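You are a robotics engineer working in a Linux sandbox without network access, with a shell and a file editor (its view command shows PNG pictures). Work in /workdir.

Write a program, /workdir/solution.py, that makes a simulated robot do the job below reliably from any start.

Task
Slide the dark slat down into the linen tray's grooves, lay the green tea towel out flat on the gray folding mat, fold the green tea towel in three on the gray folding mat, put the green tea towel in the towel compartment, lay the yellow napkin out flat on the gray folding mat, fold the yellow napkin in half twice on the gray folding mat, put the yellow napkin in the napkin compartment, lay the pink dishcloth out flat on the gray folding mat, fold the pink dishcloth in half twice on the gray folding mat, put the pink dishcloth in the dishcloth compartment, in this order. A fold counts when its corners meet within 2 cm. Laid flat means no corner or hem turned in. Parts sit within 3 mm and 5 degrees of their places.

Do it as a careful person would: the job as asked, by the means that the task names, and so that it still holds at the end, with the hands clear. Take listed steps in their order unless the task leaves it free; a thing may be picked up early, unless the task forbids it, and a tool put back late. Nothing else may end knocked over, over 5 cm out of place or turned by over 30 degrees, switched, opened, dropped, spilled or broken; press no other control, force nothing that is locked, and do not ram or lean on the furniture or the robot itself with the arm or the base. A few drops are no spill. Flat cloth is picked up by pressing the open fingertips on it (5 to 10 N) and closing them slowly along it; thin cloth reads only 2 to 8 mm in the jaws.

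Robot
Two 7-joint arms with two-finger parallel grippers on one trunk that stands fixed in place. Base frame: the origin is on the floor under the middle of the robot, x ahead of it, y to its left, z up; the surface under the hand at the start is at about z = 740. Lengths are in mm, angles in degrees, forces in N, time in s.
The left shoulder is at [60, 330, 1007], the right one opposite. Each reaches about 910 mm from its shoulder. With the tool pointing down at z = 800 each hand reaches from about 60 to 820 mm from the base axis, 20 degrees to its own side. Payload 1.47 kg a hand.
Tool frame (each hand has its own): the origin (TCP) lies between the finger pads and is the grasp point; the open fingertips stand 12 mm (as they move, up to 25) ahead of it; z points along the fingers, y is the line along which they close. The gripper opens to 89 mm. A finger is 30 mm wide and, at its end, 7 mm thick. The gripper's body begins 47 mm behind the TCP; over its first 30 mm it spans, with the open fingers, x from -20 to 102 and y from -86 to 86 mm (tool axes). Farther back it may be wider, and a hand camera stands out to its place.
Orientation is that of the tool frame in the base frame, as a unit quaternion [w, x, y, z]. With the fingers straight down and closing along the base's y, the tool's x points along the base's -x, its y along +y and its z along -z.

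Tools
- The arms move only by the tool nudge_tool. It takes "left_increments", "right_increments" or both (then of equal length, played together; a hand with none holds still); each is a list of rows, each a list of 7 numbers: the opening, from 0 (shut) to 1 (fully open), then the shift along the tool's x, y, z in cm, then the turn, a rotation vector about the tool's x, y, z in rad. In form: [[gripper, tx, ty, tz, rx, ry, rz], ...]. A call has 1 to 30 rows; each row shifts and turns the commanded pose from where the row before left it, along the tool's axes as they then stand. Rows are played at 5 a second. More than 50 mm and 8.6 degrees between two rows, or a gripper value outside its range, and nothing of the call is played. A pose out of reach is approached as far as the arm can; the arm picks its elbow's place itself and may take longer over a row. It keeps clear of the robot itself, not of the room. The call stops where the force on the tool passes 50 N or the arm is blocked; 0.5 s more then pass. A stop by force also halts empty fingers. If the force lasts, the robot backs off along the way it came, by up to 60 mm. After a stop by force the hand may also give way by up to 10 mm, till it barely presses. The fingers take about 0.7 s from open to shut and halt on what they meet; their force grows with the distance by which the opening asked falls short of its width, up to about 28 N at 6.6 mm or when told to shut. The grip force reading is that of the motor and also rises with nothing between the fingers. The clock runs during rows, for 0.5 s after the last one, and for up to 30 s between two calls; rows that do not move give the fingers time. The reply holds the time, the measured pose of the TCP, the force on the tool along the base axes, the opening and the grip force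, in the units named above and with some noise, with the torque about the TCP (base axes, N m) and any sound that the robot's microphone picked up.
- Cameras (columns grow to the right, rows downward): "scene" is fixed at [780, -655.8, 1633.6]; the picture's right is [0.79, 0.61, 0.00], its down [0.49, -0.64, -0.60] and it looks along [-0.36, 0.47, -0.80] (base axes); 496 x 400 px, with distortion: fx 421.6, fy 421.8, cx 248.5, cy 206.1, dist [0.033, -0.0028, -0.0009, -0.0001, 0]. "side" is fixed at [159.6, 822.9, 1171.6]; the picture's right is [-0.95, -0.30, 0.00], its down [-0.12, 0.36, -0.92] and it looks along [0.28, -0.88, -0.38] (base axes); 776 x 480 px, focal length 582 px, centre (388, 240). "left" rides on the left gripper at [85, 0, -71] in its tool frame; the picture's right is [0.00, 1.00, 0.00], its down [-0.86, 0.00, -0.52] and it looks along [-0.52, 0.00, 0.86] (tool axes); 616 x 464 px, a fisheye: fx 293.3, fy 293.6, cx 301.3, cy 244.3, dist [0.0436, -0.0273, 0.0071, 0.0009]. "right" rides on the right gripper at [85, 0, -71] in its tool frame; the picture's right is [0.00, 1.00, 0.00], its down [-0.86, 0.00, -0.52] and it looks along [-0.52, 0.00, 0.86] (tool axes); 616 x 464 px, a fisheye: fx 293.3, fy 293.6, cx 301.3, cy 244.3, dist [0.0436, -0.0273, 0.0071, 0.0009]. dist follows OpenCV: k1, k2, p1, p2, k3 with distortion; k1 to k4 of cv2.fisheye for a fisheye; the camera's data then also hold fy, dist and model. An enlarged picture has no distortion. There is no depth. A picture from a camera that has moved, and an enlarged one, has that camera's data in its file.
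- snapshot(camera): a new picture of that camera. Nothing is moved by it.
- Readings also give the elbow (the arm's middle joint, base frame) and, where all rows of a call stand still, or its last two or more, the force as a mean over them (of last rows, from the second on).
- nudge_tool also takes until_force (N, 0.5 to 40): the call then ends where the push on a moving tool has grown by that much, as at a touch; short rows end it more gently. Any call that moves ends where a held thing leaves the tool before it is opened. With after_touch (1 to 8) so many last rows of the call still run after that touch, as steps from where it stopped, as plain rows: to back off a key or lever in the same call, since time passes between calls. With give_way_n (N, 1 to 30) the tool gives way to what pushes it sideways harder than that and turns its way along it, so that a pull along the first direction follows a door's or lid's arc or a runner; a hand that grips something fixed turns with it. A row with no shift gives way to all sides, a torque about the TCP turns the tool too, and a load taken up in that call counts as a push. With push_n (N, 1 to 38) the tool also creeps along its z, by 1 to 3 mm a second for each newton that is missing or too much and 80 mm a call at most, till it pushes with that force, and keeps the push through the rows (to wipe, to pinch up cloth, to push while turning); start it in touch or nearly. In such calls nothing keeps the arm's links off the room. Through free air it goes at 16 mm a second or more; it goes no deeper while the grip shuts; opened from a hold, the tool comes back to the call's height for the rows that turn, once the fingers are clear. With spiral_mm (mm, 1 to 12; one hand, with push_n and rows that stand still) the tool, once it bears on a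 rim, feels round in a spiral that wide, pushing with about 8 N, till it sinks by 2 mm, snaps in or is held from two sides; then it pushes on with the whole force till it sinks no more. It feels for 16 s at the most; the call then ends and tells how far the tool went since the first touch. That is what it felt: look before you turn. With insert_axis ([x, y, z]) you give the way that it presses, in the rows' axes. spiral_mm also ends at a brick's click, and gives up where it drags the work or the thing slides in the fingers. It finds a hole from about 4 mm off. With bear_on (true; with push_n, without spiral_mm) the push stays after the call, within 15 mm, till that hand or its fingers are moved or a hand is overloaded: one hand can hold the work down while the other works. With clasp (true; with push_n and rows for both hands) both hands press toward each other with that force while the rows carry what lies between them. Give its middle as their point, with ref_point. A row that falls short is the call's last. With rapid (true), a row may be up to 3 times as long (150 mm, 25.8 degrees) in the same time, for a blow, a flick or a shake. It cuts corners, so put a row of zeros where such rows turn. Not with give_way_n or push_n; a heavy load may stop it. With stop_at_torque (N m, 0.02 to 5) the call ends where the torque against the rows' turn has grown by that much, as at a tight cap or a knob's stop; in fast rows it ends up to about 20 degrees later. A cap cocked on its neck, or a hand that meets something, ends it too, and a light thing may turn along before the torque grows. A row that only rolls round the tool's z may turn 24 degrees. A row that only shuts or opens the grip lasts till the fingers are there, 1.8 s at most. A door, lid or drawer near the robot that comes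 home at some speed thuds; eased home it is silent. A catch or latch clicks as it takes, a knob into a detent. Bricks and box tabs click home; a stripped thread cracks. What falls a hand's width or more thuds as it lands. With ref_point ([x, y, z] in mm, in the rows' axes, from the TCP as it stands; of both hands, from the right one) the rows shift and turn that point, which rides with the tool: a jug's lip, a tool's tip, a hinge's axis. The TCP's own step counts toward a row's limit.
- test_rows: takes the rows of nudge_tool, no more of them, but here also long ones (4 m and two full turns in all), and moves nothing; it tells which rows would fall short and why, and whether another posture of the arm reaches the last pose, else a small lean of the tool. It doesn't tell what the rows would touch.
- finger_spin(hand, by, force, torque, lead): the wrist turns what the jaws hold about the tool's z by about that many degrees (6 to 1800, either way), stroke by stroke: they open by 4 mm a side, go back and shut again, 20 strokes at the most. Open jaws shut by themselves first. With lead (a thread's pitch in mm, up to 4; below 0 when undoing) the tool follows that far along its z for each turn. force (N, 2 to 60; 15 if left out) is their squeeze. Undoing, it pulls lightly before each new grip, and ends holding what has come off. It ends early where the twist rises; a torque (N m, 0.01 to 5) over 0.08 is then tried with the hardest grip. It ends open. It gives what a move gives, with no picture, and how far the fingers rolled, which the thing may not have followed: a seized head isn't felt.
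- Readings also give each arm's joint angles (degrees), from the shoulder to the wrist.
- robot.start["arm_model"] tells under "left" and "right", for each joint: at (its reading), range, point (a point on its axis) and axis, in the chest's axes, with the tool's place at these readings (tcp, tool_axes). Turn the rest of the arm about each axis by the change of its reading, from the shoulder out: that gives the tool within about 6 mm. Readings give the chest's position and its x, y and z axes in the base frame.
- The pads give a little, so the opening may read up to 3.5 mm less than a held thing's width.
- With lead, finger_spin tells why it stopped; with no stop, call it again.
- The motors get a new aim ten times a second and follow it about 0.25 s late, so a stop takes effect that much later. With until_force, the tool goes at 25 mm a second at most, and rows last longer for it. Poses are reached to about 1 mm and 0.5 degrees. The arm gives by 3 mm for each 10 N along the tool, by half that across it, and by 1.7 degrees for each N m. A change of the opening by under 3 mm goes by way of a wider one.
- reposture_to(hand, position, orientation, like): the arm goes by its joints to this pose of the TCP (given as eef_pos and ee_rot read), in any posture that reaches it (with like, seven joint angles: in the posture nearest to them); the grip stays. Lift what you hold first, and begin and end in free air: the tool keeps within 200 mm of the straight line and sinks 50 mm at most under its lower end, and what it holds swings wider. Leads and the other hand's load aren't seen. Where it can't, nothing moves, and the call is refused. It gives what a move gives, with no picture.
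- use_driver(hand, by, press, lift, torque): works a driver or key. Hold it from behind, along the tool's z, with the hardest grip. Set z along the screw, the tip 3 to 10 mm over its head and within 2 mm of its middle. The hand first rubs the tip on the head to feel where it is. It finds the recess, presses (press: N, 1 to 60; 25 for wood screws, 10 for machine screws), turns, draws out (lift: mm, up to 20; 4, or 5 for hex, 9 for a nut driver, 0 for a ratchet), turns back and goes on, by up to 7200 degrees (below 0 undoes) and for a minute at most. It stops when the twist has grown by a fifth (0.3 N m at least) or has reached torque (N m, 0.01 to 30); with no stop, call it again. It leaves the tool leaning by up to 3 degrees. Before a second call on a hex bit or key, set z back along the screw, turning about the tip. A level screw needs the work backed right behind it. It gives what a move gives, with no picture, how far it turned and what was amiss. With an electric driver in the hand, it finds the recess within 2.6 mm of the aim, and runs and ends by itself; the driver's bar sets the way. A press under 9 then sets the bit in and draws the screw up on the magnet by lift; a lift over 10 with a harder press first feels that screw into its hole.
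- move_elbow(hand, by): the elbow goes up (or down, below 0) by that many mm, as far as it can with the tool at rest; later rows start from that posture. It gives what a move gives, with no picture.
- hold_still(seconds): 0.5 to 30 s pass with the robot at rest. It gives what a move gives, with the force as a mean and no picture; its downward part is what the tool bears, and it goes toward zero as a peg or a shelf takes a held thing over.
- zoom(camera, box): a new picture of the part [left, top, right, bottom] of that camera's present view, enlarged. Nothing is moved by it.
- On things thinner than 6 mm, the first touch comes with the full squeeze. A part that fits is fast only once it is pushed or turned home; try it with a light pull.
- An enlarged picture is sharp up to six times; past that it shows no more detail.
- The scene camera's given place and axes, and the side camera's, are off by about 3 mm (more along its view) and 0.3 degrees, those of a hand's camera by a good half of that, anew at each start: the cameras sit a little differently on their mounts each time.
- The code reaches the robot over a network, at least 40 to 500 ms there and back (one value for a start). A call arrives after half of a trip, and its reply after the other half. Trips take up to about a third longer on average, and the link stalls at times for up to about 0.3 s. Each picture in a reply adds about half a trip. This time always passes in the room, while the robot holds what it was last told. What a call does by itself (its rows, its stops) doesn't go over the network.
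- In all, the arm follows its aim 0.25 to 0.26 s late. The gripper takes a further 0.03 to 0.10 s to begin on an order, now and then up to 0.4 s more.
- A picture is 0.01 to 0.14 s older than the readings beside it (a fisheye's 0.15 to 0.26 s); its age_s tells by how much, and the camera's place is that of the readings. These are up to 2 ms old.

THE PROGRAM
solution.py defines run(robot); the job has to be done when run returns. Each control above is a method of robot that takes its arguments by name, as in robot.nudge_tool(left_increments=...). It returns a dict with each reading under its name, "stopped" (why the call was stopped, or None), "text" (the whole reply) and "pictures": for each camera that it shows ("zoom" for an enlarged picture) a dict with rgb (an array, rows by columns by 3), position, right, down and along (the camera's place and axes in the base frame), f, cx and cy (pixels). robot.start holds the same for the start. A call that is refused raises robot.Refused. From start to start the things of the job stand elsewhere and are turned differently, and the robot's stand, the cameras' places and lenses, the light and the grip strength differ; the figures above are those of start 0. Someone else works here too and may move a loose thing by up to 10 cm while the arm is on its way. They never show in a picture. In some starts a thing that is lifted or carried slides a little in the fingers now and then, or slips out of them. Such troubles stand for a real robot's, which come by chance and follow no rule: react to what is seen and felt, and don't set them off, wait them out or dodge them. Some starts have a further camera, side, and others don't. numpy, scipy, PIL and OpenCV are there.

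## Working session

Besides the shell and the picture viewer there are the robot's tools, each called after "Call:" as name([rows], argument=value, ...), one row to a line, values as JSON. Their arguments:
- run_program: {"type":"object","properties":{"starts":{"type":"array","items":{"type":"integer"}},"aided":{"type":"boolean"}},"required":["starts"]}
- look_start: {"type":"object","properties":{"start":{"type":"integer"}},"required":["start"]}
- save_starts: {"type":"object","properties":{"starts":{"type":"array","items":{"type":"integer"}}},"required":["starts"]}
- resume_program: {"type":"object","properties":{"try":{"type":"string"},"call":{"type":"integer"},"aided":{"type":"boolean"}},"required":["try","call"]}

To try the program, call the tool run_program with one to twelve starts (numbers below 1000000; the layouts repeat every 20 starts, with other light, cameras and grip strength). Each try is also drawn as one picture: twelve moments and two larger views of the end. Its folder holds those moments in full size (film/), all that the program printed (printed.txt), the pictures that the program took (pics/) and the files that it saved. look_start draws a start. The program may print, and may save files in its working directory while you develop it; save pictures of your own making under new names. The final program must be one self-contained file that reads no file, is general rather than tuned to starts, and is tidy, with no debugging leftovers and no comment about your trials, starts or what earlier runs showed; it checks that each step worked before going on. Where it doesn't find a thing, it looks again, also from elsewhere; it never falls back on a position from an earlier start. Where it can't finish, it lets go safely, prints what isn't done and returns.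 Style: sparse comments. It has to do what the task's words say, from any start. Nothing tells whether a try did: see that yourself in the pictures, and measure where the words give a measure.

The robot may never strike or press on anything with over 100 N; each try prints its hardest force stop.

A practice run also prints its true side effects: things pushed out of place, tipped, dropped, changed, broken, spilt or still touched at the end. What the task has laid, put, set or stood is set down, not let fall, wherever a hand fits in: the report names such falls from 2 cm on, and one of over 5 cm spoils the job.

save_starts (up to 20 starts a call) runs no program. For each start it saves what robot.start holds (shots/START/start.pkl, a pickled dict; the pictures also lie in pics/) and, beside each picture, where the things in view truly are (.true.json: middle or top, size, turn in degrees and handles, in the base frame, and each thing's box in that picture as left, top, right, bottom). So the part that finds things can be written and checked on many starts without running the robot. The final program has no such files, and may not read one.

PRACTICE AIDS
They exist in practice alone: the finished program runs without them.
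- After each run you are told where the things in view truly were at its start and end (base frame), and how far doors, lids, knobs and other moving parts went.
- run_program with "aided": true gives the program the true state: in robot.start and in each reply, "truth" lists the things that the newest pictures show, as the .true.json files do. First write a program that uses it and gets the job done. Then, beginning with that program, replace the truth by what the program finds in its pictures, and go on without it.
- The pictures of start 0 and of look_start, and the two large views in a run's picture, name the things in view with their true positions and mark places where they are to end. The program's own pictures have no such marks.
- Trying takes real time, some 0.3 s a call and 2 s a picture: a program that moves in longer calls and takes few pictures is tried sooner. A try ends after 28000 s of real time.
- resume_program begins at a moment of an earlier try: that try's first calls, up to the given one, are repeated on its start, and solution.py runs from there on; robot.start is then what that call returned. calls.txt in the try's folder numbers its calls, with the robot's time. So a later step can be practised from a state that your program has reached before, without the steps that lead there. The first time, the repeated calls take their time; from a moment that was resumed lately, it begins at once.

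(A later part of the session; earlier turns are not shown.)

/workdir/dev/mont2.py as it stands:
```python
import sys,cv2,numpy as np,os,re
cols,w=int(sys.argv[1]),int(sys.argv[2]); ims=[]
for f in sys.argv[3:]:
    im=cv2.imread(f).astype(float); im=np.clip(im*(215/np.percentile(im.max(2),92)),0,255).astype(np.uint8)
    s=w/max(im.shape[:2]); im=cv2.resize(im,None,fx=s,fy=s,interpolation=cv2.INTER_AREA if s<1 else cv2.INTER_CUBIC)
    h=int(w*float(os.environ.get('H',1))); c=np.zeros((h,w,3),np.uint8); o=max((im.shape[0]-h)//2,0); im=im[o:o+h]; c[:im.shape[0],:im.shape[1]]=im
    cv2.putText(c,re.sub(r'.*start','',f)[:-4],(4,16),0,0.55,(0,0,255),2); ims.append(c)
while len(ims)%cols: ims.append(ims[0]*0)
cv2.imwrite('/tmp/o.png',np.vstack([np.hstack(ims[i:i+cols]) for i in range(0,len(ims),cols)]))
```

View /tmp/o.png

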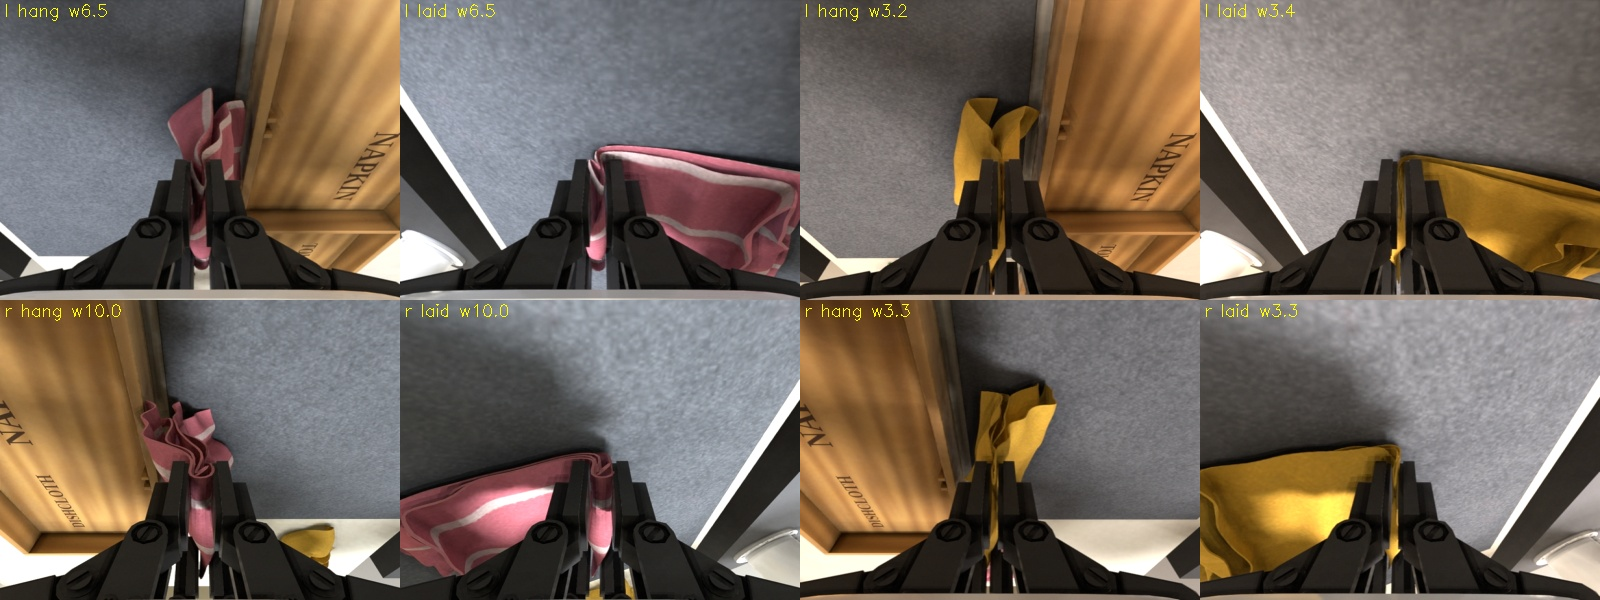

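```bash
cd /workdir/runs; python3 ../dev/mont2.py 5 380 041_start12/near12_fold.jpg 041_start13/near1[25]_fold.jpg 041_start15/near0[47]_fold.jpg 041_start15/near12_fold.jpg 041_start19/near21_fold.jpg 041_start4/near06_fold.jpg 041_start4/near16_fold.jpg 041_start45/near09_fold.jpg 041_start46/near15_fold.jpg 041_start5/near0[48]_fold.jpg 041_start17/near18_fold.jpg 041_start17/near20_end.jpg 041_start3/near14_fold.jpg 041_start3/near16_end.jpg 041_start39/near14_fold.jpg 041_start8/near13_fold.jpg; grep -n "def quarter" -A28 ../dev_040/p7_cloth.py; grep -n "def quarter" -A28 ../dev_028/p7_cloth.py
```

```text
379:    def quarter(self, shape):
380-        """Carries the strip's near end onto its far end and wipes the pinched ridge out toward the new crease."""
381-        c = shape.quad.facing(self.mat.yaw)
382-        far, back = (c[0] + c[1]) / 2, bearing(perp(c[1] - c[0]))
383-        hold, _ = self.take_edge(shape, self.mat.yaw + 180, HANDS, 2, (far, back))
384-        pull = unit(hold.centre - far) * max(self.bench.overlap(Pose(*far, MAT_Z, back + 90)) + 3, 0)
385-        start, end = hold.centre + pull, far + pull + heading(back) * VAR["inset"]
386-        arc = [hold.poses(start + (end - start) * (1 - math.cos(t * math.pi)) / 2,
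387-                          MAT_Z + 9 + 4 * t + 0.42 * dist(start, end) * math.sin(t * math.pi),
388-                          hold.way + t * wrap(back - hold.way), level=True) for t in np.linspace(0, 1, 9)]
389-        self.rig.go(track(*arc[:5]), step=25, rest=1)  # DEV
390-        self.film("top", new=True)  # DEV
391-        self.rig.go(track(*arc[5:]), step=25, rest=1)
392-        self.film("end")  # DEV
393-        self.fingers.check(HANDS)
394-        self.fingers.smooth_open({h: heading(back) for h in HANDS}, VAR["back"], 5)
395-
396-    def stow(self, shape):
397-        """Takes the folded cloth by an edge and draws it over the rim into its compartment."""
398-        box = self.bench.compartment(self.name)
399-        hand = "left" if box.xy[1] > 60 else "right"
400-        if self.oblong:
401-            way, wall, layers, lean = box.yaw + 90, box.size[1] / 2, 3, 35
402-        else:
403-            way, wall, layers, lean = box.yaw, box.size[0] / 2, 4, 22
404-        hold, hang = self.take_edge(shape, self.mat.yaw + 180, [hand], layers, (box.xy, way))
405-        ahead, top = heading(way), RIM_Z + hang + 25
406-        at = lambda along, z, lean=0.0: hold.poses(box.xy + ahead * along, z, way, lean=lean * ahead)
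407-        start, end = -wall - WALL - 8, (hang - self.BITE - self.DRAG) / 2
378:    def quarter(self, shape):
379-        """Hangs the strip from one end, lays its lower half down backward and brings the held end over it."""
380-        way = self.mat.yaw - 90 * VAR.get("end", 1)
381-        hold, hang = self.take_edge(shape, way, "right", 2, (self.mat.xy, way))
382-        ahead = heading(way)
383-        reach = (shape.quad.facing(way)[:2].mean(0) - shape.edge(way)[0]) @ ahead + self.BITE + self.DRAG
384-        at = lambda centre, height, lean=0.0: hold.poses(centre, MAT_Z + height, way, lean=lean * heading(way))
385-        free_end = self.mat.xy + ahead * hang / 3
386-        back, radius = free_end - ahead * (hang - 3), (hang - reach) / 2
387-        arc = lambda start, end, shares: track(*[
388-            at(start + (end - start) * (1 - math.cos(t * math.pi)) / 2, 22 - 10 * t + radius * math.sin(t * math.pi),
389-               40 * max(2 * t - 1, 0)) for t in shares])
390-        self.rig.go(at(free_end + ahead * 60, hang + 20), rest=1)
391-        self.fingers.check(hold.hands)
392-        self.rig.go(track(at(free_end - ahead * 35, hang - 35), at(back + ahead * 25, 35), at(back, 22)), step=[35, 40, 20])
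393-        self.rig.go(arc(back, free_end - ahead * reach, (0.125, 0.25, 0.375, 0.5)), rest=1)
394-        free_end, way = self.lower_end(free_end, way)
395-        self.rig.go(arc(back, free_end - heading(way) * reach, (0.625, 0.75, 0.875, 1.0)), rest=1)
396-        self.fingers.roll_out("right", 40, self.BITE)
397-
398-    def stow(self, shape):
399-        """Takes the folded cloth by an edge and draws it over the rim into its compartment."""
400-        box = self.bench.compartment(self.name)
401-        hand = "left" if box.xy[1] > 60 else "right"
402-        if self.oblong:
403-            side, way, wall, layers, lean = self.mat.yaw + 180, box.yaw + 90, box.size[1] / 2, 3, 35
404-        else:
405-            side, way, wall, layers, lean = self.mat.yaw + 90 * VAR.get("end", 1), box.yaw, box.size[0] / 2, 4, 22
406-        hold, hang = self.take_edge(shape, VAR.get("side", side), hand, layers, (box.xy, way))
```

View /tmp/o.png

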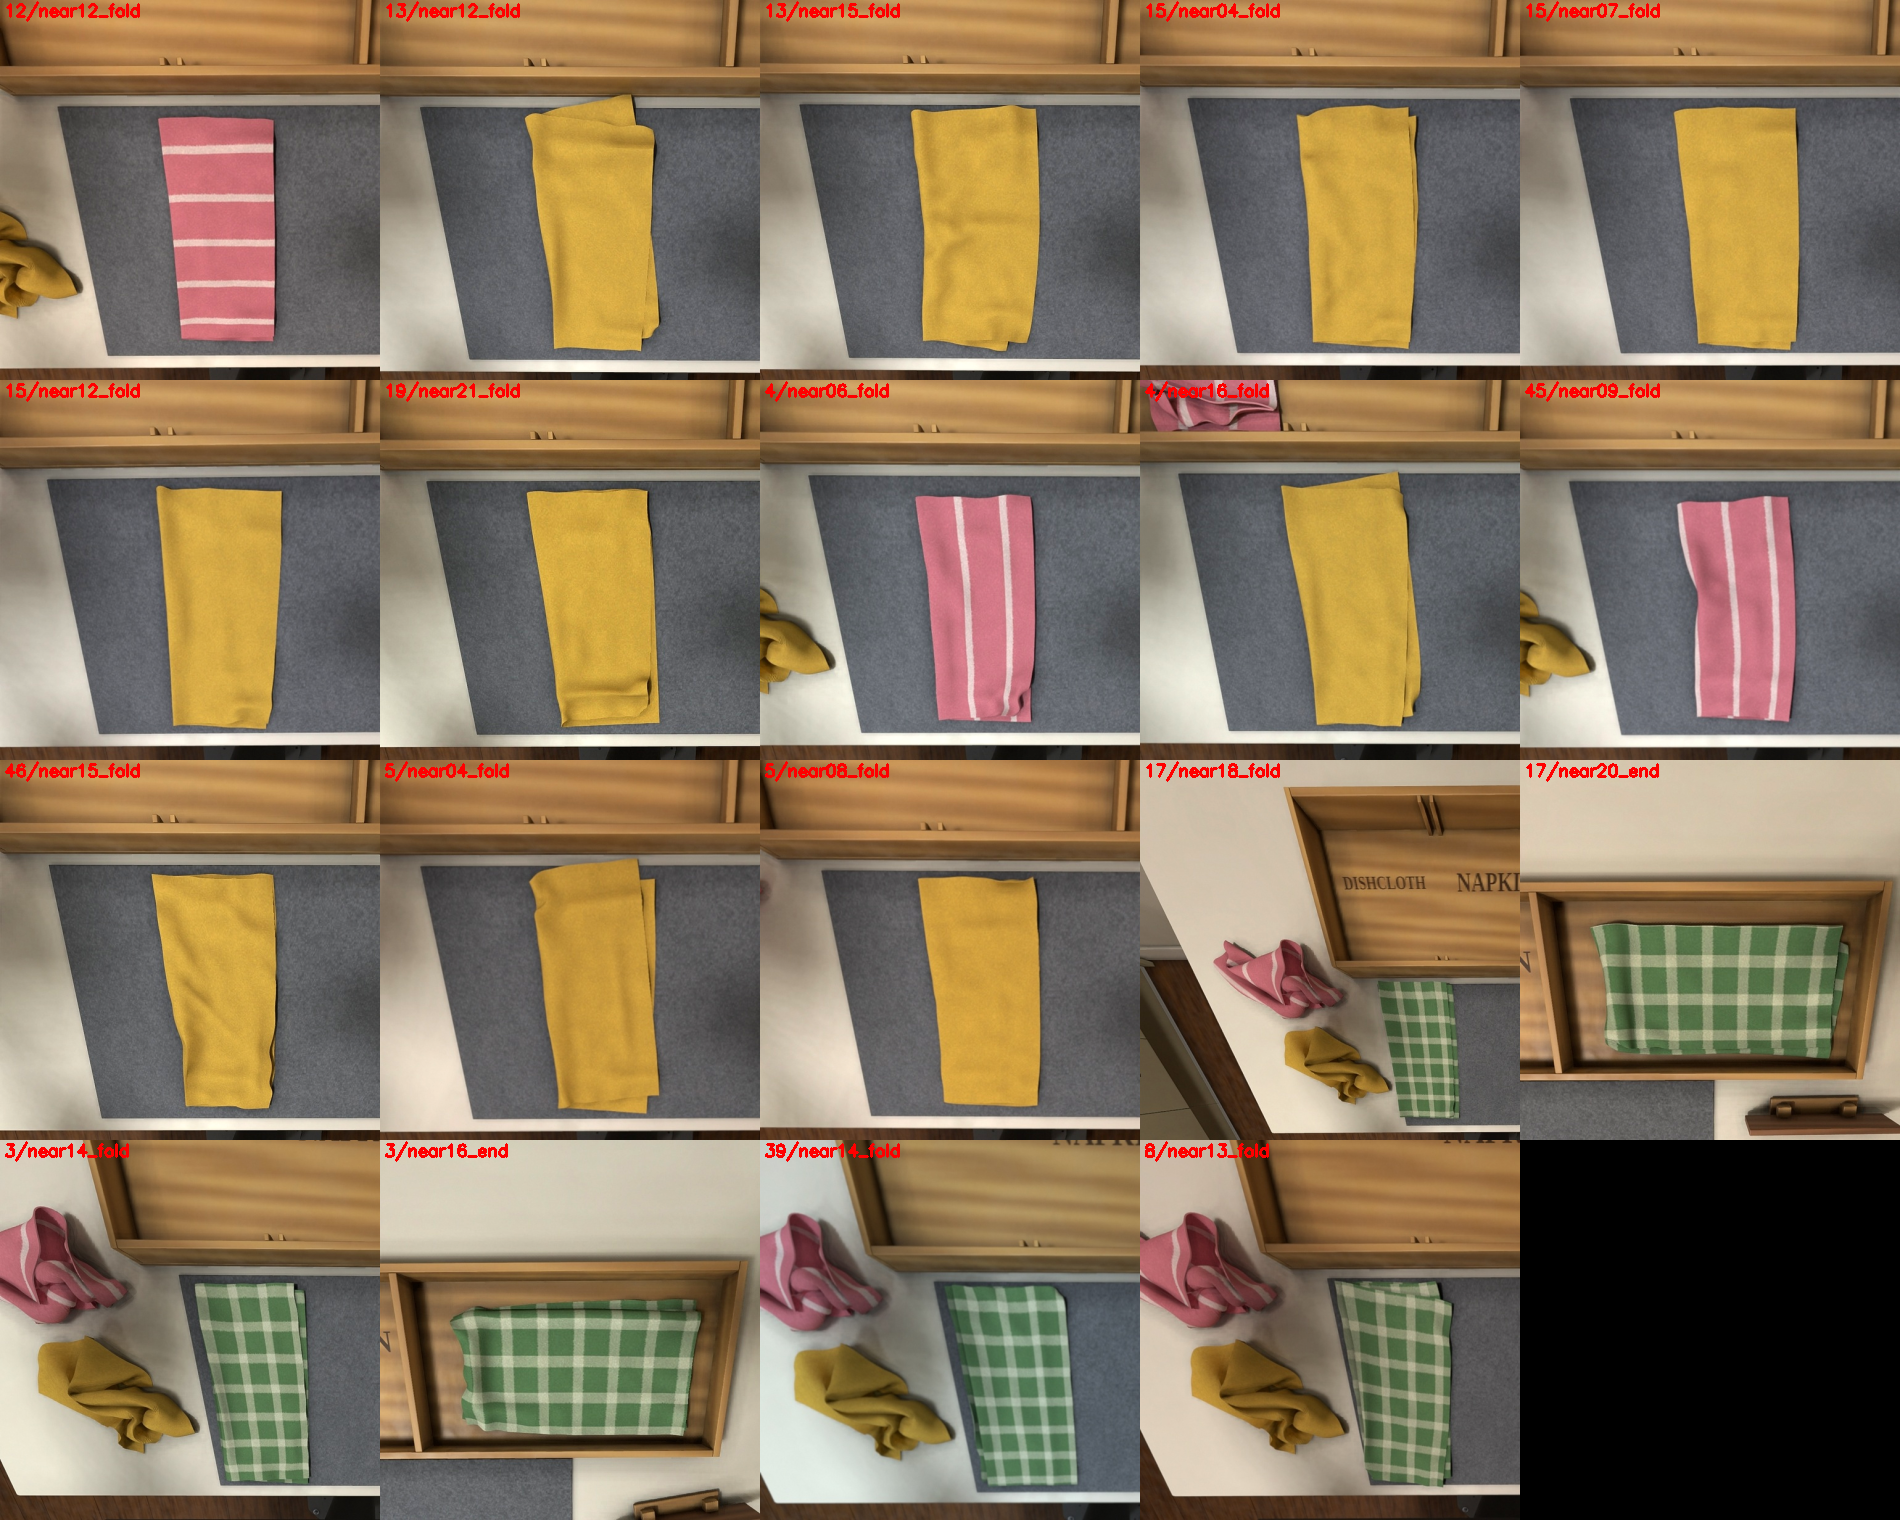

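```bash
cd /workdir; nproc; grep -A14 "SAVE .* edge" runs/041_start15/log.txt | cut -c1-330 | head -50; for s in 12 19 4 45 46 5; do echo == $s; grep -A4 "SAVE .* edge" runs/041_start$s/log.txt | cut -c1-300 | sed -n 2,5p; done
```

```text
2
SAVE 7 edge 9
  199.2 n6 l [288, 47, 836, 267, 4, -6, 50] err [-0.4, 1.7, -1.1, 0.1] F [0.8, 0.5, -0.2] w 49.1 q [12, -20, 41, 154, 24, 37, 119] | r [282, -41, 836, -273, 4, 6, 50] err [0.2, -0.2, -0.8, -0.2] F [0.7, 0.1, -0.2] w 49.4 q [-14, -37, 68, 151, 48, 48, 110] 
  201.3 n7 l [288, 47, 746, 267, 4, -6, 50] err [0.3, -0.8, 0.3, -0.0] F [-0.3, 0.6, -0.2] w 49.1 q [2, 3, 48, 158, -2, 13, 138] | r [282, -41, 746, -273, 4, 6, 50] err [-0.3, 0.5, -0.4, -0.0] F [0.3, -0.4, -0.4] w 49.4 q [-39, -24, 101, 153, 57, 26, 105] 
  202.7 n3 l [288, 47, 744, 267, 4, -6, 50] err [0.6, -0.8, 1.3, -0.1] F [-1.6, 3.7, 7.8] w 49.8 q [2, 3, 48, 157, -3, 14, 139] | r [282, -41, 744, -273, 4, 6, 50] err [-0.3, -0.1, -0.2, -0.0] F [0.2, -1.0, -0.1] w 49.4 q [-40, -24, 102, 153, 58, 26, 104] 
  204.0 n3 l [288, 47, 744, 267, 4, -6, 50] err [0.7, -0.9, 1.4, -0.1] F [-1.8, 3.5, 7.2] w 49.8 q [2, 3, 48, 157, -3, 14, 139] | r [282, -41, 742, -273, 4, 6, 50] err [-0.6, 0.1, 0.9, -0.0] F [-1.6, -2.0, 4.1] w 50.0 q [-40, -24, 103, 153, 58, 26, 104] 
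PRESS [('left', np.float64(7.2)), ('right', np.float64(4.1))]
  206.8 n10 l [313, 45, 754, 267, 4, -6, 0] err [1.3, 0.4, -0.8, -0.2] F [0.2, 0.1, 0.2] w 8.9 q [1, 4, 46, 154, -4, 16, 136] | r [308, -43, 751, -273, 4, 6, 0] err [-27.0, 2.3, -9.8, 1.1] F [-45.4, 5.1, -8.1] w 51.0 q [-44, -24, 104, 151, 57, 29, 103] STOP astray // left joints allow a turn about the tool's z of: [360.0, -40.0]
  208.2 n10 l [313, 45, 754, 267, 4, -6, 0] err [1.6, 0.3, -0.6, -0.2] F [-0.0, 1.3, -0.3] w 8.9 q [1, 4, 46, 154, -4, 16, 136] | r [308, -43, 751, -273, 4, 6, 0] err [-26.9, 2.4, -9.8, 1.1] F [-46.6, 4.9, -8.1] w 51.0 q [-44, -24, 104, 151, 57, 29, 103] STOP astray // 
SETBACK a hand could not get to its place
  209.5 n2 l [315, 45, 756, 266, 4, -6, 40] err [-0.2, 0.3, -0.4, 0.0] F [0.3, 0.4, 0.2] w 40.0 q [0, 3, 46, 154, -2, 16, 134] | r [308, -43, 754, -273, 4, 6, 40] err [-25.2, 2.7, -11.6, 0.9] F [1.7, -1.7, 5.1] w 54.0 q [-43, -24, 103, 151, 57, 29, 103] STOP stopped in row 2 (right hand): the force on the tool passed its limit a
  211.3 n5 l [339, 111, 900, 266, 4, -7, 40] err [0.4, -5.0, -1.0, -0.1] F [0.3, 0.6, 0.6] w 40.0 q [4, -29, 32, 149, 24, 51, 105] 
  213.0 n5 r [259, -106, 900, -273, 2, 5, 40] err [-1.8, 2.0, -0.7, 0.2] F [-0.8, 0.1, 0.5] w 39.6 q [-3, -53, 45, 155, 41, 68, 106] 
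  216.4 n13 r [400, -370, 980, -180, 0, 0, 40] err [-0.6, 0.1, -2.4, 0.3] F [0.6, 0.4, -0.9] w 40.1 q [-5, -26, -1, 136, 0, 70, -6] 
  219.6 n12 l [400, 290, 980, 180, 0, 0, 40] err [1.4, -0.4, 0.0, -0.3] F [-0.6, 0.3, -0.4] w 40.0 q [8, -26, -1, 136, 0, 70, 7] 
  221.7 n6 r [328, -70, 1040, -180, 12, 0, 89] err [-2.5, 0.0, 0.8, 0.1] F [-0.9, 0.3, -0.5] w 88.8 q [6, -35, 33, 130, 12, 72, 33] | l [400, 290, 980, 180, 0, 0, 40] err [1.2, 0.2, -0.8, -0.2] F [-0.1, 0.2, -0.1] w 40.0 q [8, -26, -1, 136, 0, 70, 7] 
--
SAVE 12 edge 10
  328.9 n6 l [288, 53, 836, 267, 4, -6, 51] err [-2.2, -0.8, -3.8, 0.1] F [-0.7, 3.2, -1.7] w 50.9 q [2, -24, 50, 154, 32, 39, 114] | r [283, -35, 836, -273, 4, 6, 51] err [0.4, 0.8, 2.3, -0.7] F [-1.4, -2.6, 1.3] w 50.6 q [-12, -34, 66, 151, 46, 46, 113] 
  331.1 n7 l [288, 53, 746, 267, 4, -6, 51] err [0.8, 0.7, -1.6, -0.4] F [-2.5, 4.6, 9.1] w 52.5 q [-15, 4, 63, 158, -7, 14, 141] | r [283, -35, 746, -273, 4, 6, 51] err [-0.1, 2.0, 1.7, -0.5] F [0.1, -1.6, 0.1] w 50.6 q [-43, -18, 104, 153, 49, 22, 111] 
  332.5 n3 l [288, 53, 746, 267, 4, -6, 51] err [0.5, 0.7, -2.0, -0.4] F [-3.5, 6.5, 11.4] w 52.6 q [-15, 4, 63, 158, -7, 14, 141] | r [283, -35, 744, -273, 4, 6, 51] err [0.4, 2.7, 2.4, -0.5] F [-0.4, -3.5, 1.4] w 50.6 q [-45, -17, 106, 153, 50, 21, 110] 
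  333.9 n3 l [288, 53, 746, 267, 4, -6, 51] err [0.4, 0.7, -2.0, -0.3] F [-2.9, 6.4, 10.1] w 52.6 q [-15, 4, 63, 158, -7, 14, 141] | r [283, -35, 742, -273, 4, 6, 51] err [-0.1, 2.8, 2.3, -0.3] F [-2.6, -3.7, 4.4] w 51.3 q [-46, -18, 107, 153, 50, 21, 109] 
PRESS [('left', np.float64(10.1)), ('right', np.float64(4.4))]
  335.3 n11 l [315, 51, 757, 267, 4, -6, 0] err [-28.3, 2.1, -12.3, -0.3] F [-1.1, 2.6, 1.7] w 44.0 q [-18, 4, 66, 157, -2, 16, 136] | r [310, -37, 751, -273, 4, 6, 0] err [-35.4, 4.5, -5.9, 0.1] F [-21.1, -7.6, 19.6] w 33.7 q [-43, -17, 105, 153, 49, 22, 110] STOP stopped in row 4 (left hand): the force on the tool passed its l
SETBACK stopped in row 4 (left hand): the force on the tool passed its limit at 54 N (the readings are from after the stop) (hand on the other arm); the commanded pose is now the measured one
  337.8 n2 l [286, 53, 748, 267, 1, -6, 40] err [1.0, 1.1, -0.1, 0.1] F [-0.2, -0.4, 0.3] w 38.1 q [-19, 2, 68, 157, 3, 17, 133] | r [274, -32, 748, -273, 3, 7, 40] err [6.4, -0.1, -1.8, 0.0] F [0.4, -0.1, -0.5] w 39.6 q [-45, -17, 105, 152, 49, 23, 110] 
  340.4 n5 l [296, 123, 900, 267, 1, -6, 40] err [-1.6, -0.1, 0.9, 0.1] F [0.1, 0.3, -0.4] w 39.9 q [-1, -41, 37, 153, 32, 61, 100] 
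  342.2 n5 r [265, -101, 900, -273, 3, 7, 40] err [7.0, -1.4, -3.3, 0.0] F [0.6, 0.6, -0.5] w 39.6 q [-1, -48, 42, 156, 39, 62, 107] 
  345.6 n13 r [400, -370, 980, -180, 0, 0, 40] err [7.1, -1.6, -1.9, -0.3] F [-0.1, 0.1, -0.1] w 39.6 q [-3, -24, -3, 135, -1, 70, -6] 
  349.5 n12 l [400, 290, 980, 180, 0, 0, 40] err [-2.7, -0.1, 2.1, 0.0] F [-0.3, -0.1, 0.5] w 39.9 q [2, -27, 4, 136, 2, 71, 5] 
  352.2 n6 r [328, -70, 1040, -180, 12, 0, 89] err [8.1, 0.1, -3.3, -0.1] F [-0.2, 0.6, -0.9] w 88.7 q [8, -33, 32, 130, 10, 70, 34] | l [400, 290, 980, 180, 0, 0, 40] err [-2.3, -0.2, 1.9, 0.0] F [-0.1, 0.3, -0.6] w 39.9 q [2, -27, 4, 136, 2, 71, 5] 
LOOK yellow area 37111.0 True [267. 144. 270. 131.] misfit 10.3 [ 4. 10.  1.  2.] [393.   2.] yaw -7
== 12
  289.2 n6 l [299, 52, 836, 269, 4, -6, 53] err [-0.8, 2.4, 0.3, -0.3] F [0.3, -0.3, -0.2] w 52.9 q [15, -18, 35, 154, 20, 36, 122] | r [297, -36, 836, -271, 4, 6, 53] err [-0.9, 0.9, 1.7, -0.3] F [-0.3, 0.0, -0.1] w 52.8 q [46, -13, 6, 152, 3, 34, 140] 
  291.1 n7 l [299, 52, 745, 269, 4, -6, 53] err [-0.2, 3.0, -1.2, -0.4] F [-1.6, 2.9, 8.5] w 54.0 q [8, 3, 39, 157, -3, 14, 138] | r [297, -36, 745, -271, 4, 6, 53] err [1.5, 2.4, 0.3, -0.3] F [0.1, 0.1, 0.0] w 52.5 q [44, 4, 7, 154, 0, 14, 142] 
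  292.3 n3 l [299, 52, 745, 269, 4, -6, 53] err [-0.3, 2.9, -1.2, -0.4] F [-1.8, 3.1, 8.4] w 54.0 q [8, 3, 39, 157, -3, 14, 138] | r [297, -36, 743, -271, 4, 6, 53] err [1.7, 2.1, 1.2, -0.3] F [-0.4, 1.7, 2.2] w 53.1 q [44, 4, 7, 154, 1, 14, 142] 
PRESS [('left', np.float64(8.4)), ('right', np.float64(2.2))]
== 19
  361.9 n5 l [290, 40, 836, 272, 4, -6, 53] err [-2.8, 1.9, -0.4, -0.3] F [-0.3, 0.5, 0.6] w 53.4 q [-17, -39, 70, 150, 51, 50, 106] | r [293, -48, 836, -268, 4, 6, 53] err [0.4, -0.8, -1.2, -0.1] F [0.0, 0.2, -0.1] w 52.9 q [56, -15, -6, 154, -1, 34, 138] 
  363.8 n7 l [290, 40, 745, 272, 4, -6, 53] err [-2.5, 1.6, 0.2, -0.3] F [0.3, -0.0, 0.4] w 53.4 q [-40, -28, 100, 152, 63, 30, 98] | r [293, -48, 745, -268, 4, 6, 53] err [1.0, -0.6, 0.3, -0.1] F [-0.3, -0.0, -0.1] w 52.9 q [57, 2, -6, 157, 6, 14, 133] 
  365.0 n3 l [290, 40, 743, 272, 4, -6, 53] err [-2.2, 1.7, 1.2, -0.2] F [-0.7, 1.1, 6.1] w 53.4 q [-40, -28, 101, 151, 63, 31, 98] | r [293, -48, 743, -268, 4, 6, 53] err [1.1, -0.4, 1.6, -0.1] F [0.4, -0.5, 2.0] w 52.9 q [57, 2, -6, 157, 6, 14, 133] 
PRESS [('left', np.float64(6.1)), ('right', np.float64(2.0))]
== 4
  159.8 n6 l [292, 48, 836, 268, 4, -6, 53] err [-2.9, 0.2, -0.0, 0.2] F [-0.5, 0.6, 0.0] w 53.2 q [26, -17, 26, 154, 15, 35, 128] | r [289, -40, 836, -272, 4, 6, 53] err [2.3, -0.8, 0.3, -0.1] F [0.2, 0.4, -1.0] w 52.5 q [37, -15, 15, 153, 8, 34, 137] 
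  161.9 n7 l [292, 48, 745, 268, 4, -6, 53] err [-0.6, 0.2, -0.6, 0.2] F [0.0, 0.0, 1.8] w 53.7 q [21, 2, 29, 157, -1, 14, 139] | r [289, -40, 745, -272, 4, 6, 53] err [0.8, -0.1, 0.7, -0.1] F [-0.2, 0.3, -0.2] w 52.5 q [34, 3, 17, 157, 0, 14, 144] 
  163.2 n3 l [292, 48, 743, 268, 4, -6, 53] err [-0.6, 0.2, 1.0, 0.0] F [-0.8, 2.0, 6.1] w 53.8 q [21, 3, 29, 157, -1, 14, 139] | r [289, -40, 743, -272, 4, 6, 53] err [0.4, 0.1, 1.4, -0.1] F [-0.1, -1.0, 2.2] w 53.0 q [34, 3, 17, 156, -1, 14, 144] 
PRESS [('left', np.float64(6.1)), ('right', np.float64(2.2))]
== 45
  234.3 n6 l [302, 46, 836, 267, 4, -6, 53] err [-0.1, 0.7, -1.0, -0.1] F [-0.3, 0.7, 0.0] w 53.2 q [34, -14, 16, 153, 9, 34, 129] | r [297, -42, 836, -273, 4, 6, 53] err [-1.7, 1.3, 1.5, -0.4] F [-1.0, 0.3, 0.1] w 52.9 q [4, -20, 48, 152, 26, 37, 125] 
  236.4 n7 l [302, 46, 745, 267, 4, -6, 53] err [-0.7, 0.7, -0.5, -0.0] F [-0.0, 0.3, -0.1] w 53.2 q [32, 3, 17, 156, 2, 14, 134] | r [297, -42, 745, -273, 4, 6, 53] err [1.2, 0.6, 1.1, -0.3] F [0.0, -0.3, 0.2] w 52.9 q [-7, 6, 54, 155, -16, 15, 156] 
  237.6 n3 l [302, 46, 743, 267, 4, -6, 53] err [-0.4, 0.5, 1.1, -0.1] F [-1.0, 1.3, 4.1] w 53.8 q [31, 4, 18, 156, 2, 14, 134] | r [297, -42, 743, -273, 4, 6, 53] err [1.2, 0.5, 1.6, -0.3] F [-0.3, -1.7, 2.8] w 53.2 q [-7, 6, 54, 155, -18, 15, 157] 
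PRESS [('left', np.float64(4.1)), ('right', np.float64(2.8))]
== 46
  383.5 n6 l [297, 44, 836, 267, 4, -6, 53] err [-3.2, 1.4, -1.8, -0.0] F [0.0, -0.1, 0.1] w 52.8 q [-9, -26, 61, 151, 38, 42, 109] | r [292, -44, 836, -273, 4, 6, 53] err [-0.6, -0.8, 0.1, -0.2] F [-0.3, 1.0, 0.0] w 53.1 q [37, -15, 15, 153, 7, 35, 139] 
  385.7 n7 l [297, 44, 745, 267, 4, -6, 53] err [-1.5, 2.6, -1.1, -0.2] F [-1.4, 3.4, 7.8] w 53.6 q [-57, -10, 112, 154, 34, 18, 112] | r [292, -44, 745, -273, 4, 6, 53] err [-1.3, -1.1, 0.6, 0.1] F [0.1, 0.2, -0.0] w 53.1 q [34, 2, 16, 157, -1, 14, 145] 
  386.9 n3 l [297, 44, 745, 267, 4, -6, 53] err [-1.5, 2.6, -1.1, -0.2] F [-1.4, 2.8, 7.1] w 53.6 q [-57, -10, 112, 154, 34, 18, 112] | r [292, -44, 743, -273, 4, 6, 53] err [-1.4, -1.0, 1.3, 0.1] F [-0.2, -0.6, 1.0] w 53.1 q [34, 3, 16, 157, -2, 14, 145] 
  388.1 n3 l [297, 44, 745, 267, 4, -6, 53] err [-1.5, 2.6, -1.0, -0.2] F [-0.8, 3.0, 7.1] w 53.6 q [-57, -10, 112, 154, 34, 18, 112] | r [292, -44, 741, -273, 4, 6, 53] err [-1.5, -0.9, 2.9, 0.1] F [-0.4, -1.3, 5.2] w 53.7 q [34, 3, 16, 156, -1, 14, 145] 
== 5
  209.7 n6 l [298, 50, 836, 268, 4, -6, 53] err [0.9, 2.0, 0.3, 0.1] F [0.1, 1.3, -0.3] w 53.0 q [28, -16, 21, 154, 12, 35, 128] | r [295, -38, 836, -272, 4, 6, 53] err [1.2, 2.7, 2.0, -0.1] F [-0.4, -1.9, 0.5] w 53.0 q [45, -13, 7, 152, 4, 34, 140] 
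  211.8 n7 l [298, 50, 745, 268, 4, -6, 53] err [1.4, 1.7, -0.5, 0.1] F [0.7, 3.5, 1.8] w 53.0 q [25, 3, 24, 157, 2, 14, 135] | r [295, -38, 745, -272, 4, 6, 53] err [0.6, 3.5, 0.4, 0.1] F [-0.3, -2.9, 0.4] w 53.0 q [43, 4, 8, 155, 1, 14, 142] 
  213.2 n3 l [298, 50, 743, 268, 4, -6, 53] err [1.1, 1.6, 0.7, -0.1] F [-0.9, 6.1, 7.2] w 54.1 q [25, 3, 24, 157, 2, 14, 134] | r [295, -38, 743, -272, 4, 6, 53] err [1.0, 3.7, 1.4, 0.1] F [-0.5, -3.9, 2.8] w 53.2 q [43, 4, 8, 155, 1, 14, 142] 
PRESS [('left', np.float64(7.2)), ('right', np.float64(2.8))]
```

```bash
cd /workdir; cat dev/p1_rig.py dev/p3_hold.py
```

```text
import itertools
import math
from typing import NamedTuple

import cv2
import numpy as np
from scipy import ndimage, optimize
from scipy.spatial.transform import Rotation

HANDS = ("left", "right")
SIDE = {"left": 1, "right": -1}
OTHER = {"left": "right", "right": "left"}
SHOULDER = {"left": np.array([60.0, 330.0, 1007.0]), "right": np.array([60.0, -330.0, 1007.0])}
FULL_OPEN = 89.0
TIP = 24.3  # shut fingertips ahead of the TCP
TABLE_Z = 740.0
MAT_Z = 743.0
TRAY_FLOOR = 746.0
RIM_Z = 782.0
MAT_SIZE = (290.0, 500.0, 3.0)
TRAY_SIZE = (192.0, 714.0, 42.0)
SLAT_SIZE = (174.0, 8.0, 50.0)
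WALL = 8.0
CLOTHS = {"green": (416.0, 270.0), "yellow": (260.0, 260.0), "pink": (256.0, 256.0)}


def unit(v):
    v = np.asarray(v, float)
    return v / (np.linalg.norm(v) + 1e-12)


def heading(degrees):
    return np.array([math.cos(math.radians(degrees)), math.sin(math.radians(degrees))])


def bearing(v):
    return math.degrees(math.atan2(v[1], v[0]))


def perp(v):
    return np.array([-v[1], v[0]])


def dist(a, b):
    return float(np.linalg.norm(np.subtract(a, b)))


def wrap(degrees, period=360.0):
    return (degrees + period / 2) % period - period / 2


def tip_lead(width):
    """How much farther the fingertips stand out at this opening than when shut."""
    return math.sqrt(55.0 ** 2 - (width / 2 - 9.0) ** 2) - 54.26


class Pose(NamedTuple):
    """Place of the shut fingertips, turn about the vertical, lean of the fingers, opening."""
    x: float
    y: float
    z: float
    yaw: float
    lx: float = 0.0
    ly: float = 0.0
    w: float = 0.0

    @property
    def xy(self):
        return np.array([self.x, self.y])

    @property
    def lean(self):
        return np.array([self.lx, self.ly])

    def but(self, xy=None, lean=None, up=0.0, **fields):
        if xy is not None:
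            fields.update(x=xy[0], y=xy[1])
        if lean is not None:
            fields.update(lx=lean[0], ly=lean[1])
        fields["z"] = fields.get("z", self.z) + up
        return self._replace(**fields)

    def frame(self):
        c, s = heading(self.yaw)
        axes = cv2.Rodrigues(np.radians([self.ly, -self.lx, 0.0]))[0] @ [[-c, -s, 0], [-s, c, 0], [0, 0, -1]]
        return np.array(self[:3]) - TIP * axes[:, 2], axes


def pose_of(tcp, axes, width, near_yaw):
    z = axes[:, 2]
    lean = unit(z[:2]) * math.degrees(math.acos(np.clip(-z[2], -1, 1)))
    upright = Rotation.from_rotvec([-lean[1], lean[0], 0.0], degrees=True).as_matrix() @ axes
    yaw = near_yaw + wrap(bearing(-upright[:, 0]) - near_yaw)
    return Pose(*(tcp + TIP * z), yaw, *lean, width)


def stretch_of(hand, pose):
    """Distance from the shoulder to the wrist at this pose."""
    tcp, axes = pose.frame()
    z = axes[:, 2]
    flange = tcp - 247.0 * z - SHOULDER[hand]
    along = flange @ z
    return math.hypot(along, np.linalg.norm(flange - along * z) - 76.0)


def reaching(hand, pose, axis=None):
    """The pose, leaning (only along axis, if given) so that the arm is neither overstretched nor doubled up."""
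    away = unit(pose.xy - SHOULDER[hand][:2])
    if axis is not None:
        away = axis * np.sign(axis @ away)
    for _ in range(24):
        stretch = stretch_of(hand, pose)
        if stretch > 632:
            pose = pose.but(lean=pose.lean + 2 * away)
        elif stretch < 238 and pose.lean @ away > -23:
            pose = pose.but(lean=pose.lean - 2 * away)
        else:
            break
    return pose


def wrist_turn(hand, xy, yaw):
    """Roughly how far the last joint is from its middle, with the fingers pointing down."""
    return yaw - SIDE[hand] * 180.0 - bearing(np.subtract(xy, SHOULDER[hand][:2]))


class Setback(Exception):
    """A step went wrong in a way that a new look and a new try may mend."""


class Rig:
    """Moves the hands through waypoints and keeps their commanded poses."""

    def __init__(self, robot):
        self.robot = robot
        self.last = robot.start
        self.aim = {}
        for h in HANDS:
            yaw = SIDE[h] * self.last[h + "_joint angles"][6] - wrist_turn(h, self.last[h + "_eef_pos"][:2], 0.0)
            self.aim[h] = Pose(0, 0, 0, yaw, w=self.width(h))
            self.aim[h] = self.measured(h)

    def width(self, hand):
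        return self.last[hand + "_width"]

    def force(self, hand):
        return np.array(self.last.get(hand + "_mean force", self.last[hand + "_force"]), float)

    def measured(self, hand):
        w, x, y, z = self.last[hand + "_ee_rot"]
        return pose_of(np.array(self.last[hand + "_eef_pos"], float),
                       Rotation.from_quat([x, y, z, w]).as_matrix(), self.aim[hand].w, self.aim[hand].yaw)

    def plan(self, paths, step, turn, least):
        """Cuts the waypoints into poses, one a row, in step for both hands."""
        chain = {h: [self.aim[h]] for h in paths}
        for i in range(max(map(len, paths.values()))):
            ends = {h: (np.array(chain[h][-1], float), np.array(p[min(i, len(p) - 1)], float))
                    for h, p in paths.items()}
            pace = step[i] if isinstance(step, (list, tuple)) else step
            count = least
            for a, b in ends.values():
                swing = abs(b[3] - a[3]) + dist(a[4:6], b[4:6])
                shift = dist(a[:3], b[:3]) + TIP * math.radians(dist(a[4:6], b[4:6]))
                count = max(count, math.ceil(shift / pace), math.ceil(swing / turn))
            for h, (a, b) in ends.items():
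                chain[h] += [Pose(*(a + (b - a) * k / count)) for k in range(1, count + 1)]
        return chain

    @staticmethod
    def rows(chain):
        frames = [p.frame() for p in chain]
        return [[float(np.clip(p.w / FULL_OPEN, 0, 1)), *(r0.T @ (p1 - p0) / 10).tolist(),
                 *Rotation.from_matrix(r0.T @ r1).as_rotvec().tolist()]
                for p, (p0, r0), (p1, r1) in zip(chain[1:], frames, frames[1:])]

    def move(self, paths, step=45.0, turn=8.0, least=1, rest=0, **options):
        """Plays waypoints (a pose or a list for each hand); gives the reason if it ended early."""
        paths = {h: [reaching(h, q) for q in ([p] if isinstance(p, Pose) else p)] for h, p in paths.items()}
        chain = {h: c + c[-1:] * rest for h, c in self.plan(paths, step, turn, least).items()}
        for first in range(0, len(next(iter(chain.values()))) - 1, 30):
            part = {h: c[first:first + 31] for h, c in chain.items()}
            self.last = self.robot.nudge_tool(**{h + "_increments": self.rows(c) for h, c in part.items()}, **options)
            why = self.last["stopped"]
            self.aim.update({h: c[-1] for h, c in part.items()})
            if not why and self.astray(part):
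                self.trace(part, "astray")  # DEV
                self.last = self.robot.hold_still(seconds=0.6)
                if self.astray(part):
                    self.trace(part, "astray")  # DEV
                    self.aim.update({h: self.measured(h) for h in part if np.linalg.norm(self.force(h)) < 6})
                    return "a hand could not get to its place"
            self.trace(part, why)  # DEV
            if why:
                for h, c in part.items():
                    self.aim[h] = self.on_path(h, c) if "row's line" in why else self.measured(h)
                return why
        return None

    def on_path(self, hand, chain):
        steps = np.linspace(np.array(chain[:-1], float), np.array(chain[1:], float), 30).reshape(-1, 7)
        return Pose(*steps[np.argmin(np.linalg.norm(steps[:, :3] - self.measured(hand)[:3], axis=1))])

    def astray(self, hands):
        return any(dist(self.measured(h)[:3], self.aim[h][:3]) > 14
                   or abs(self.measured(h).yaw - self.aim[h].yaw) > 6 for h in hands)

    def tidy_arm(self, hand):
        """Brings an elbow that has swung far round back to the top."""
        if abs(self.last[hand + "_joint angles"][2]) < 42:
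            return
        p = self.aim[hand]
        tcp, axes = p.frame()
        x, y, z, w = Rotation.from_matrix(axes).as_quat()
        like = [-SIDE[hand] * bearing(p.xy - SHOULDER[hand][:2]), -20, 0, 130, 0, 70,
                SIDE[hand] * wrist_turn(hand, p.xy, p.yaw)]
        try:
            self.last = self.robot.reposture_to(hand=hand, position=tcp.tolist(), orientation=[w, x, y, z], like=like)
        except self.robot.Refused as e:
            log("REFUSED", e)  # DEV
            return
        self.trace({hand: [p]}, "reposture")  # DEV
        if self.astray([hand]):
            self.aim[hand] = self.measured(hand)

    def go(self, paths, **how):
        why = self.move(paths, **how)
        if why:
            raise Setback(why)

    def reach(self, hand, pose, step):
        """An exact move through free air: what the arm falls short is made up."""
        for _ in range(3):
            self.go({hand: pose}, step=step, rest=1)
            self.aim[hand] = pose.but(**dict(zip("xyz", self.measured(hand))))
            if dist(self.aim[hand][:3], pose[:3]) < 0.9:
                break

    def travel(self, paths, rest=0):
        """A quick move of empty hands through free air."""
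        self.go(paths, step=70.0, turn=20.0, rest=rest, rapid=True)
        for h in paths if rest else ():
            aim, seen = np.array(self.aim[h]), np.array(self.measured(h))
            if dist(aim[:3], seen[:3]) > 2.5 or dist(aim[3:6], seen[3:6]) > 0.7:
                self.aim[h] = Pose(*(aim + 0.8 * (seen - aim)))

    def snapshot(self, camera):
        return self.robot.snapshot(camera=camera)["pictures"][camera]

    def trace(self, part, why):  # DEV
        r = self.last  # DEV
        out = []  # DEV
        for h, c in part.items():  # DEV
            m = self.measured(h)  # DEV
            out.append("%s %s err %s F %s w %.1f q %s" % (h[0], np.round(c[-1]).astype(int).tolist(), np.round(np.subtract(m[:4], c[-1][:4]), 1).tolist(), self.force(h).round(1).tolist(), self.width(h), np.round(r[h + "_joint angles"]).astype(int).tolist()))  # DEV
        log("  %.1f n%d" % (r["time_s"], len(c) - 1), " | ".join(out), (why or "") and "STOP " + why + " // " + " / ".join(l for l in r["text"].split("\n") if not l.startswith(("left_", "right_", "chest", "time"))))  # DEV


def log(*a):  # DEV
    LOG.write(" ".join(str(x) for x in a) + "\n"); LOG.flush()  # DEV
LOG = open("log.txt", "w")  # DEV


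# Balls that enclose a hand: tool x, tool y, height above the fingertips, radius.
BULK = np.array([[0, 0, 85, 45], [0, 25, 105, 40], [0, -25, 105, 40], [0, 0, 150, 45],
                 [85, 0, 95, 22], [0, 0, 200, 52], [0, 0, 265, 55]], float)


def clearance(poses):
    left, right = (tcp + (BULK[:, :3] * [1, 1, -1] + [0, 0, TIP]) @ axes.T
                   for tcp, axes in (p.frame() for p in poses.values()))
    return (np.linalg.norm(left[:, None] - right, axis=2) - BULK[:, 3:] - BULK[:, 3]).min()


def sag(pose):
    """How much lower than their middle the leaning fingertips reach."""
    ridge = heading(pose.yaw)
    return np.abs(np.sin(np.radians([pose.lean @ ridge, pose.lean @ perp(ridge)]))) @ [15.0, pose.w / 2]


def track(*stages):
    return {h: [stage[h] for stage in stages] for h in stages[0]}


def crossed(places):
    """Whether the nearer hand is so far on the other's side that the arms would meet."""
    return len(places) == 2 and any(
        SIDE[h] * p[1] < -190 and p[0] < places[OTHER[h]][0] + 40 and SIDE[h] * (p[1] - places[OTHER[h]][1]) < 130
        for h, p in places.items())


class Hold:
    """One or two pinches on a line of a cloth; `way` is the bearing from the cloth's body toward that line.

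    The fingers close across the line, or else along the given bearings, which run roughly along it."""

    def __init__(self, spots, way, along=None):
        self.spots, self.hands, self.offset = spots, list(spots), 90 if along else 0
        self.centre = np.mean(list(spots.values()), axis=0)
        self.gap, self.line, self.base = 0.0, way + 90, {}
        if len(spots) == 2:
            self.gap = dist(*spots.values())
            self.line = 90 + wrap(bearing(spots["left"] - spots["right"]) - 90)
        self.flip = math.copysign(90, wrap(way - self.line))
        self.way = self.line + self.flip
        self.twist = {h: float(np.clip(wrap(along[h] - self.line, 180), -45, 45)) if along else 0.0 for h in spots}

    @classmethod
    def pairs(cls, spots, way, along=None):
        """Both ways to share two spots between the hands."""
        return [cls({h: spots[i] for h, i in zip(HANDS, order)}, way,
                    along and {h: along[i] for h, i in zip(HANDS, order)}) for order in ((0, 1), (1, 0))]

    def line_for(self, way):
        near = 90 if self.gap else self.line
        return near + wrap(way - self.flip - near)

    def places(self, centre, line, gap=None):
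        half = heading(line) * (self.gap if gap is None else gap) / 2
        return {h: centre + SIDE[h] * half for h in self.hands}

    def suit(self, goals, level=True):
        """Turns the hands so that the wrists can follow to the goals (centre, way); gives the strain of that."""
        stages = [(self.spots, self.line)]
        stages += [(self.places(centre, self.line_for(way)), self.line_for(way)) for centre, way in goals]
        if self.gap and any(abs(line - 90) > 110 or crossed(places) for places, line in stages):
            return math.inf
        turns = [[(max(abs(wrist_turn(h, places[h], line + base)) for places, line in stages), base)
                  for base in range(self.offset - 720, 721, 180)] for h in self.hands]
        best = math.inf, None
        for choice in itertools.product(*(sorted(t)[:2] for t in turns)):
            self.base = {h: base for h, (_, base) in zip(self.hands, choice)}
            turn, poses = max(choice)[0], self.grips(44, level=level)
            if poses and turn < 160:
                strain = max(turn - 100, 0) ** 2 / 20 + turn / 20
                strain += sum(np.linalg.norm(p.lean) * (3 if 0 < self.gap < 120 else 0.5)
                              + 4 * max(230 - stretch_of(h, p), 0) for h, p in poses.items())
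                best = min(best, (strain, self.base), key=lambda option: option[0])
        self.base = best[1]
        reach = max(dist(xy, SHOULDER[h][:2]) for places, _ in stages for h, xy in places.items())
        return best[0] + 0.3 * max(reach - 700, 0) + 0.1 * abs(stages[-1][1] - self.line)

    def steer(self, start, end, way):
        """For one hand: of the turn toward that way, keeps as much as the wrist can make from start to end."""
        hand = self.hands[0]
        first, last = (wrist_turn(hand, xy, self.line_for(way) + self.base[hand]) for xy in (start, end))
        turn, room = (first + last) / 2, 145 - abs(last - first) / 2
        self.base[hand] += float(np.clip(wrap(turn), -room, room)) - turn

    def inward(self, hand, pose):
        """The direction along the held line from this hand toward the other."""
        return -SIDE[hand] * heading(pose.yaw - self.base[hand])

    def apart(self, poses, level, least=0):
        """Leans the hands away from each other till they are clear; None if that is not enough."""
        for tilt in range(least, 27, 2):
            out = {}
            for h, p in poses.items():
                out[h] = reaching(h, p.but(lean=p.lean + self.inward(h, p) * tilt), heading(p.yaw) if level else None)
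            if not self.gap or clearance(out) > 14:
                return out
        return None

    def grips(self, opening, lean=0.0, level=True):
        for share in (1.0, 0.6, 0.3, 0.0):
            poses = {h: Pose(*xy, MAT_Z, self.line + share * self.twist[h] + self.base[h],
                             *(-lean * heading(self.way)), opening) for h, xy in self.spots.items()}
            if share and any(abs(wrist_turn(h, p.xy, p.yaw)) > 140 for h, p in poses.items()):
                continue
            poses = self.apart(poses, level)
            if poses:
                return poses
        return None

    def poses(self, centre, z, way, gap=None, lean=(0.0, 0.0), level=False):
        line = self.line_for(way)
        places = self.places(centre, line, gap)
        forearm = round(np.clip((185 - self.gap) / 8, 0, 5) * abs(heading(line)[0])) if self.gap else 0
        poses = self.apart({h: Pose(*xy, z, line + self.base[h], *lean) for h, xy in places.items()}, level, forearm)
        if not poses:
            raise Setback("the hands would meet")
        return poses


def easiest(holds, goals, level=True):
    """The hold that strains the arms least on the way to the goals."""
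    strains = [hold.suit(goals, level) for hold in holds]
    if min(strains) == math.inf:
        raise Setback("the hands cannot reach round the cloth")
    return holds[int(np.argmin(strains))]
```

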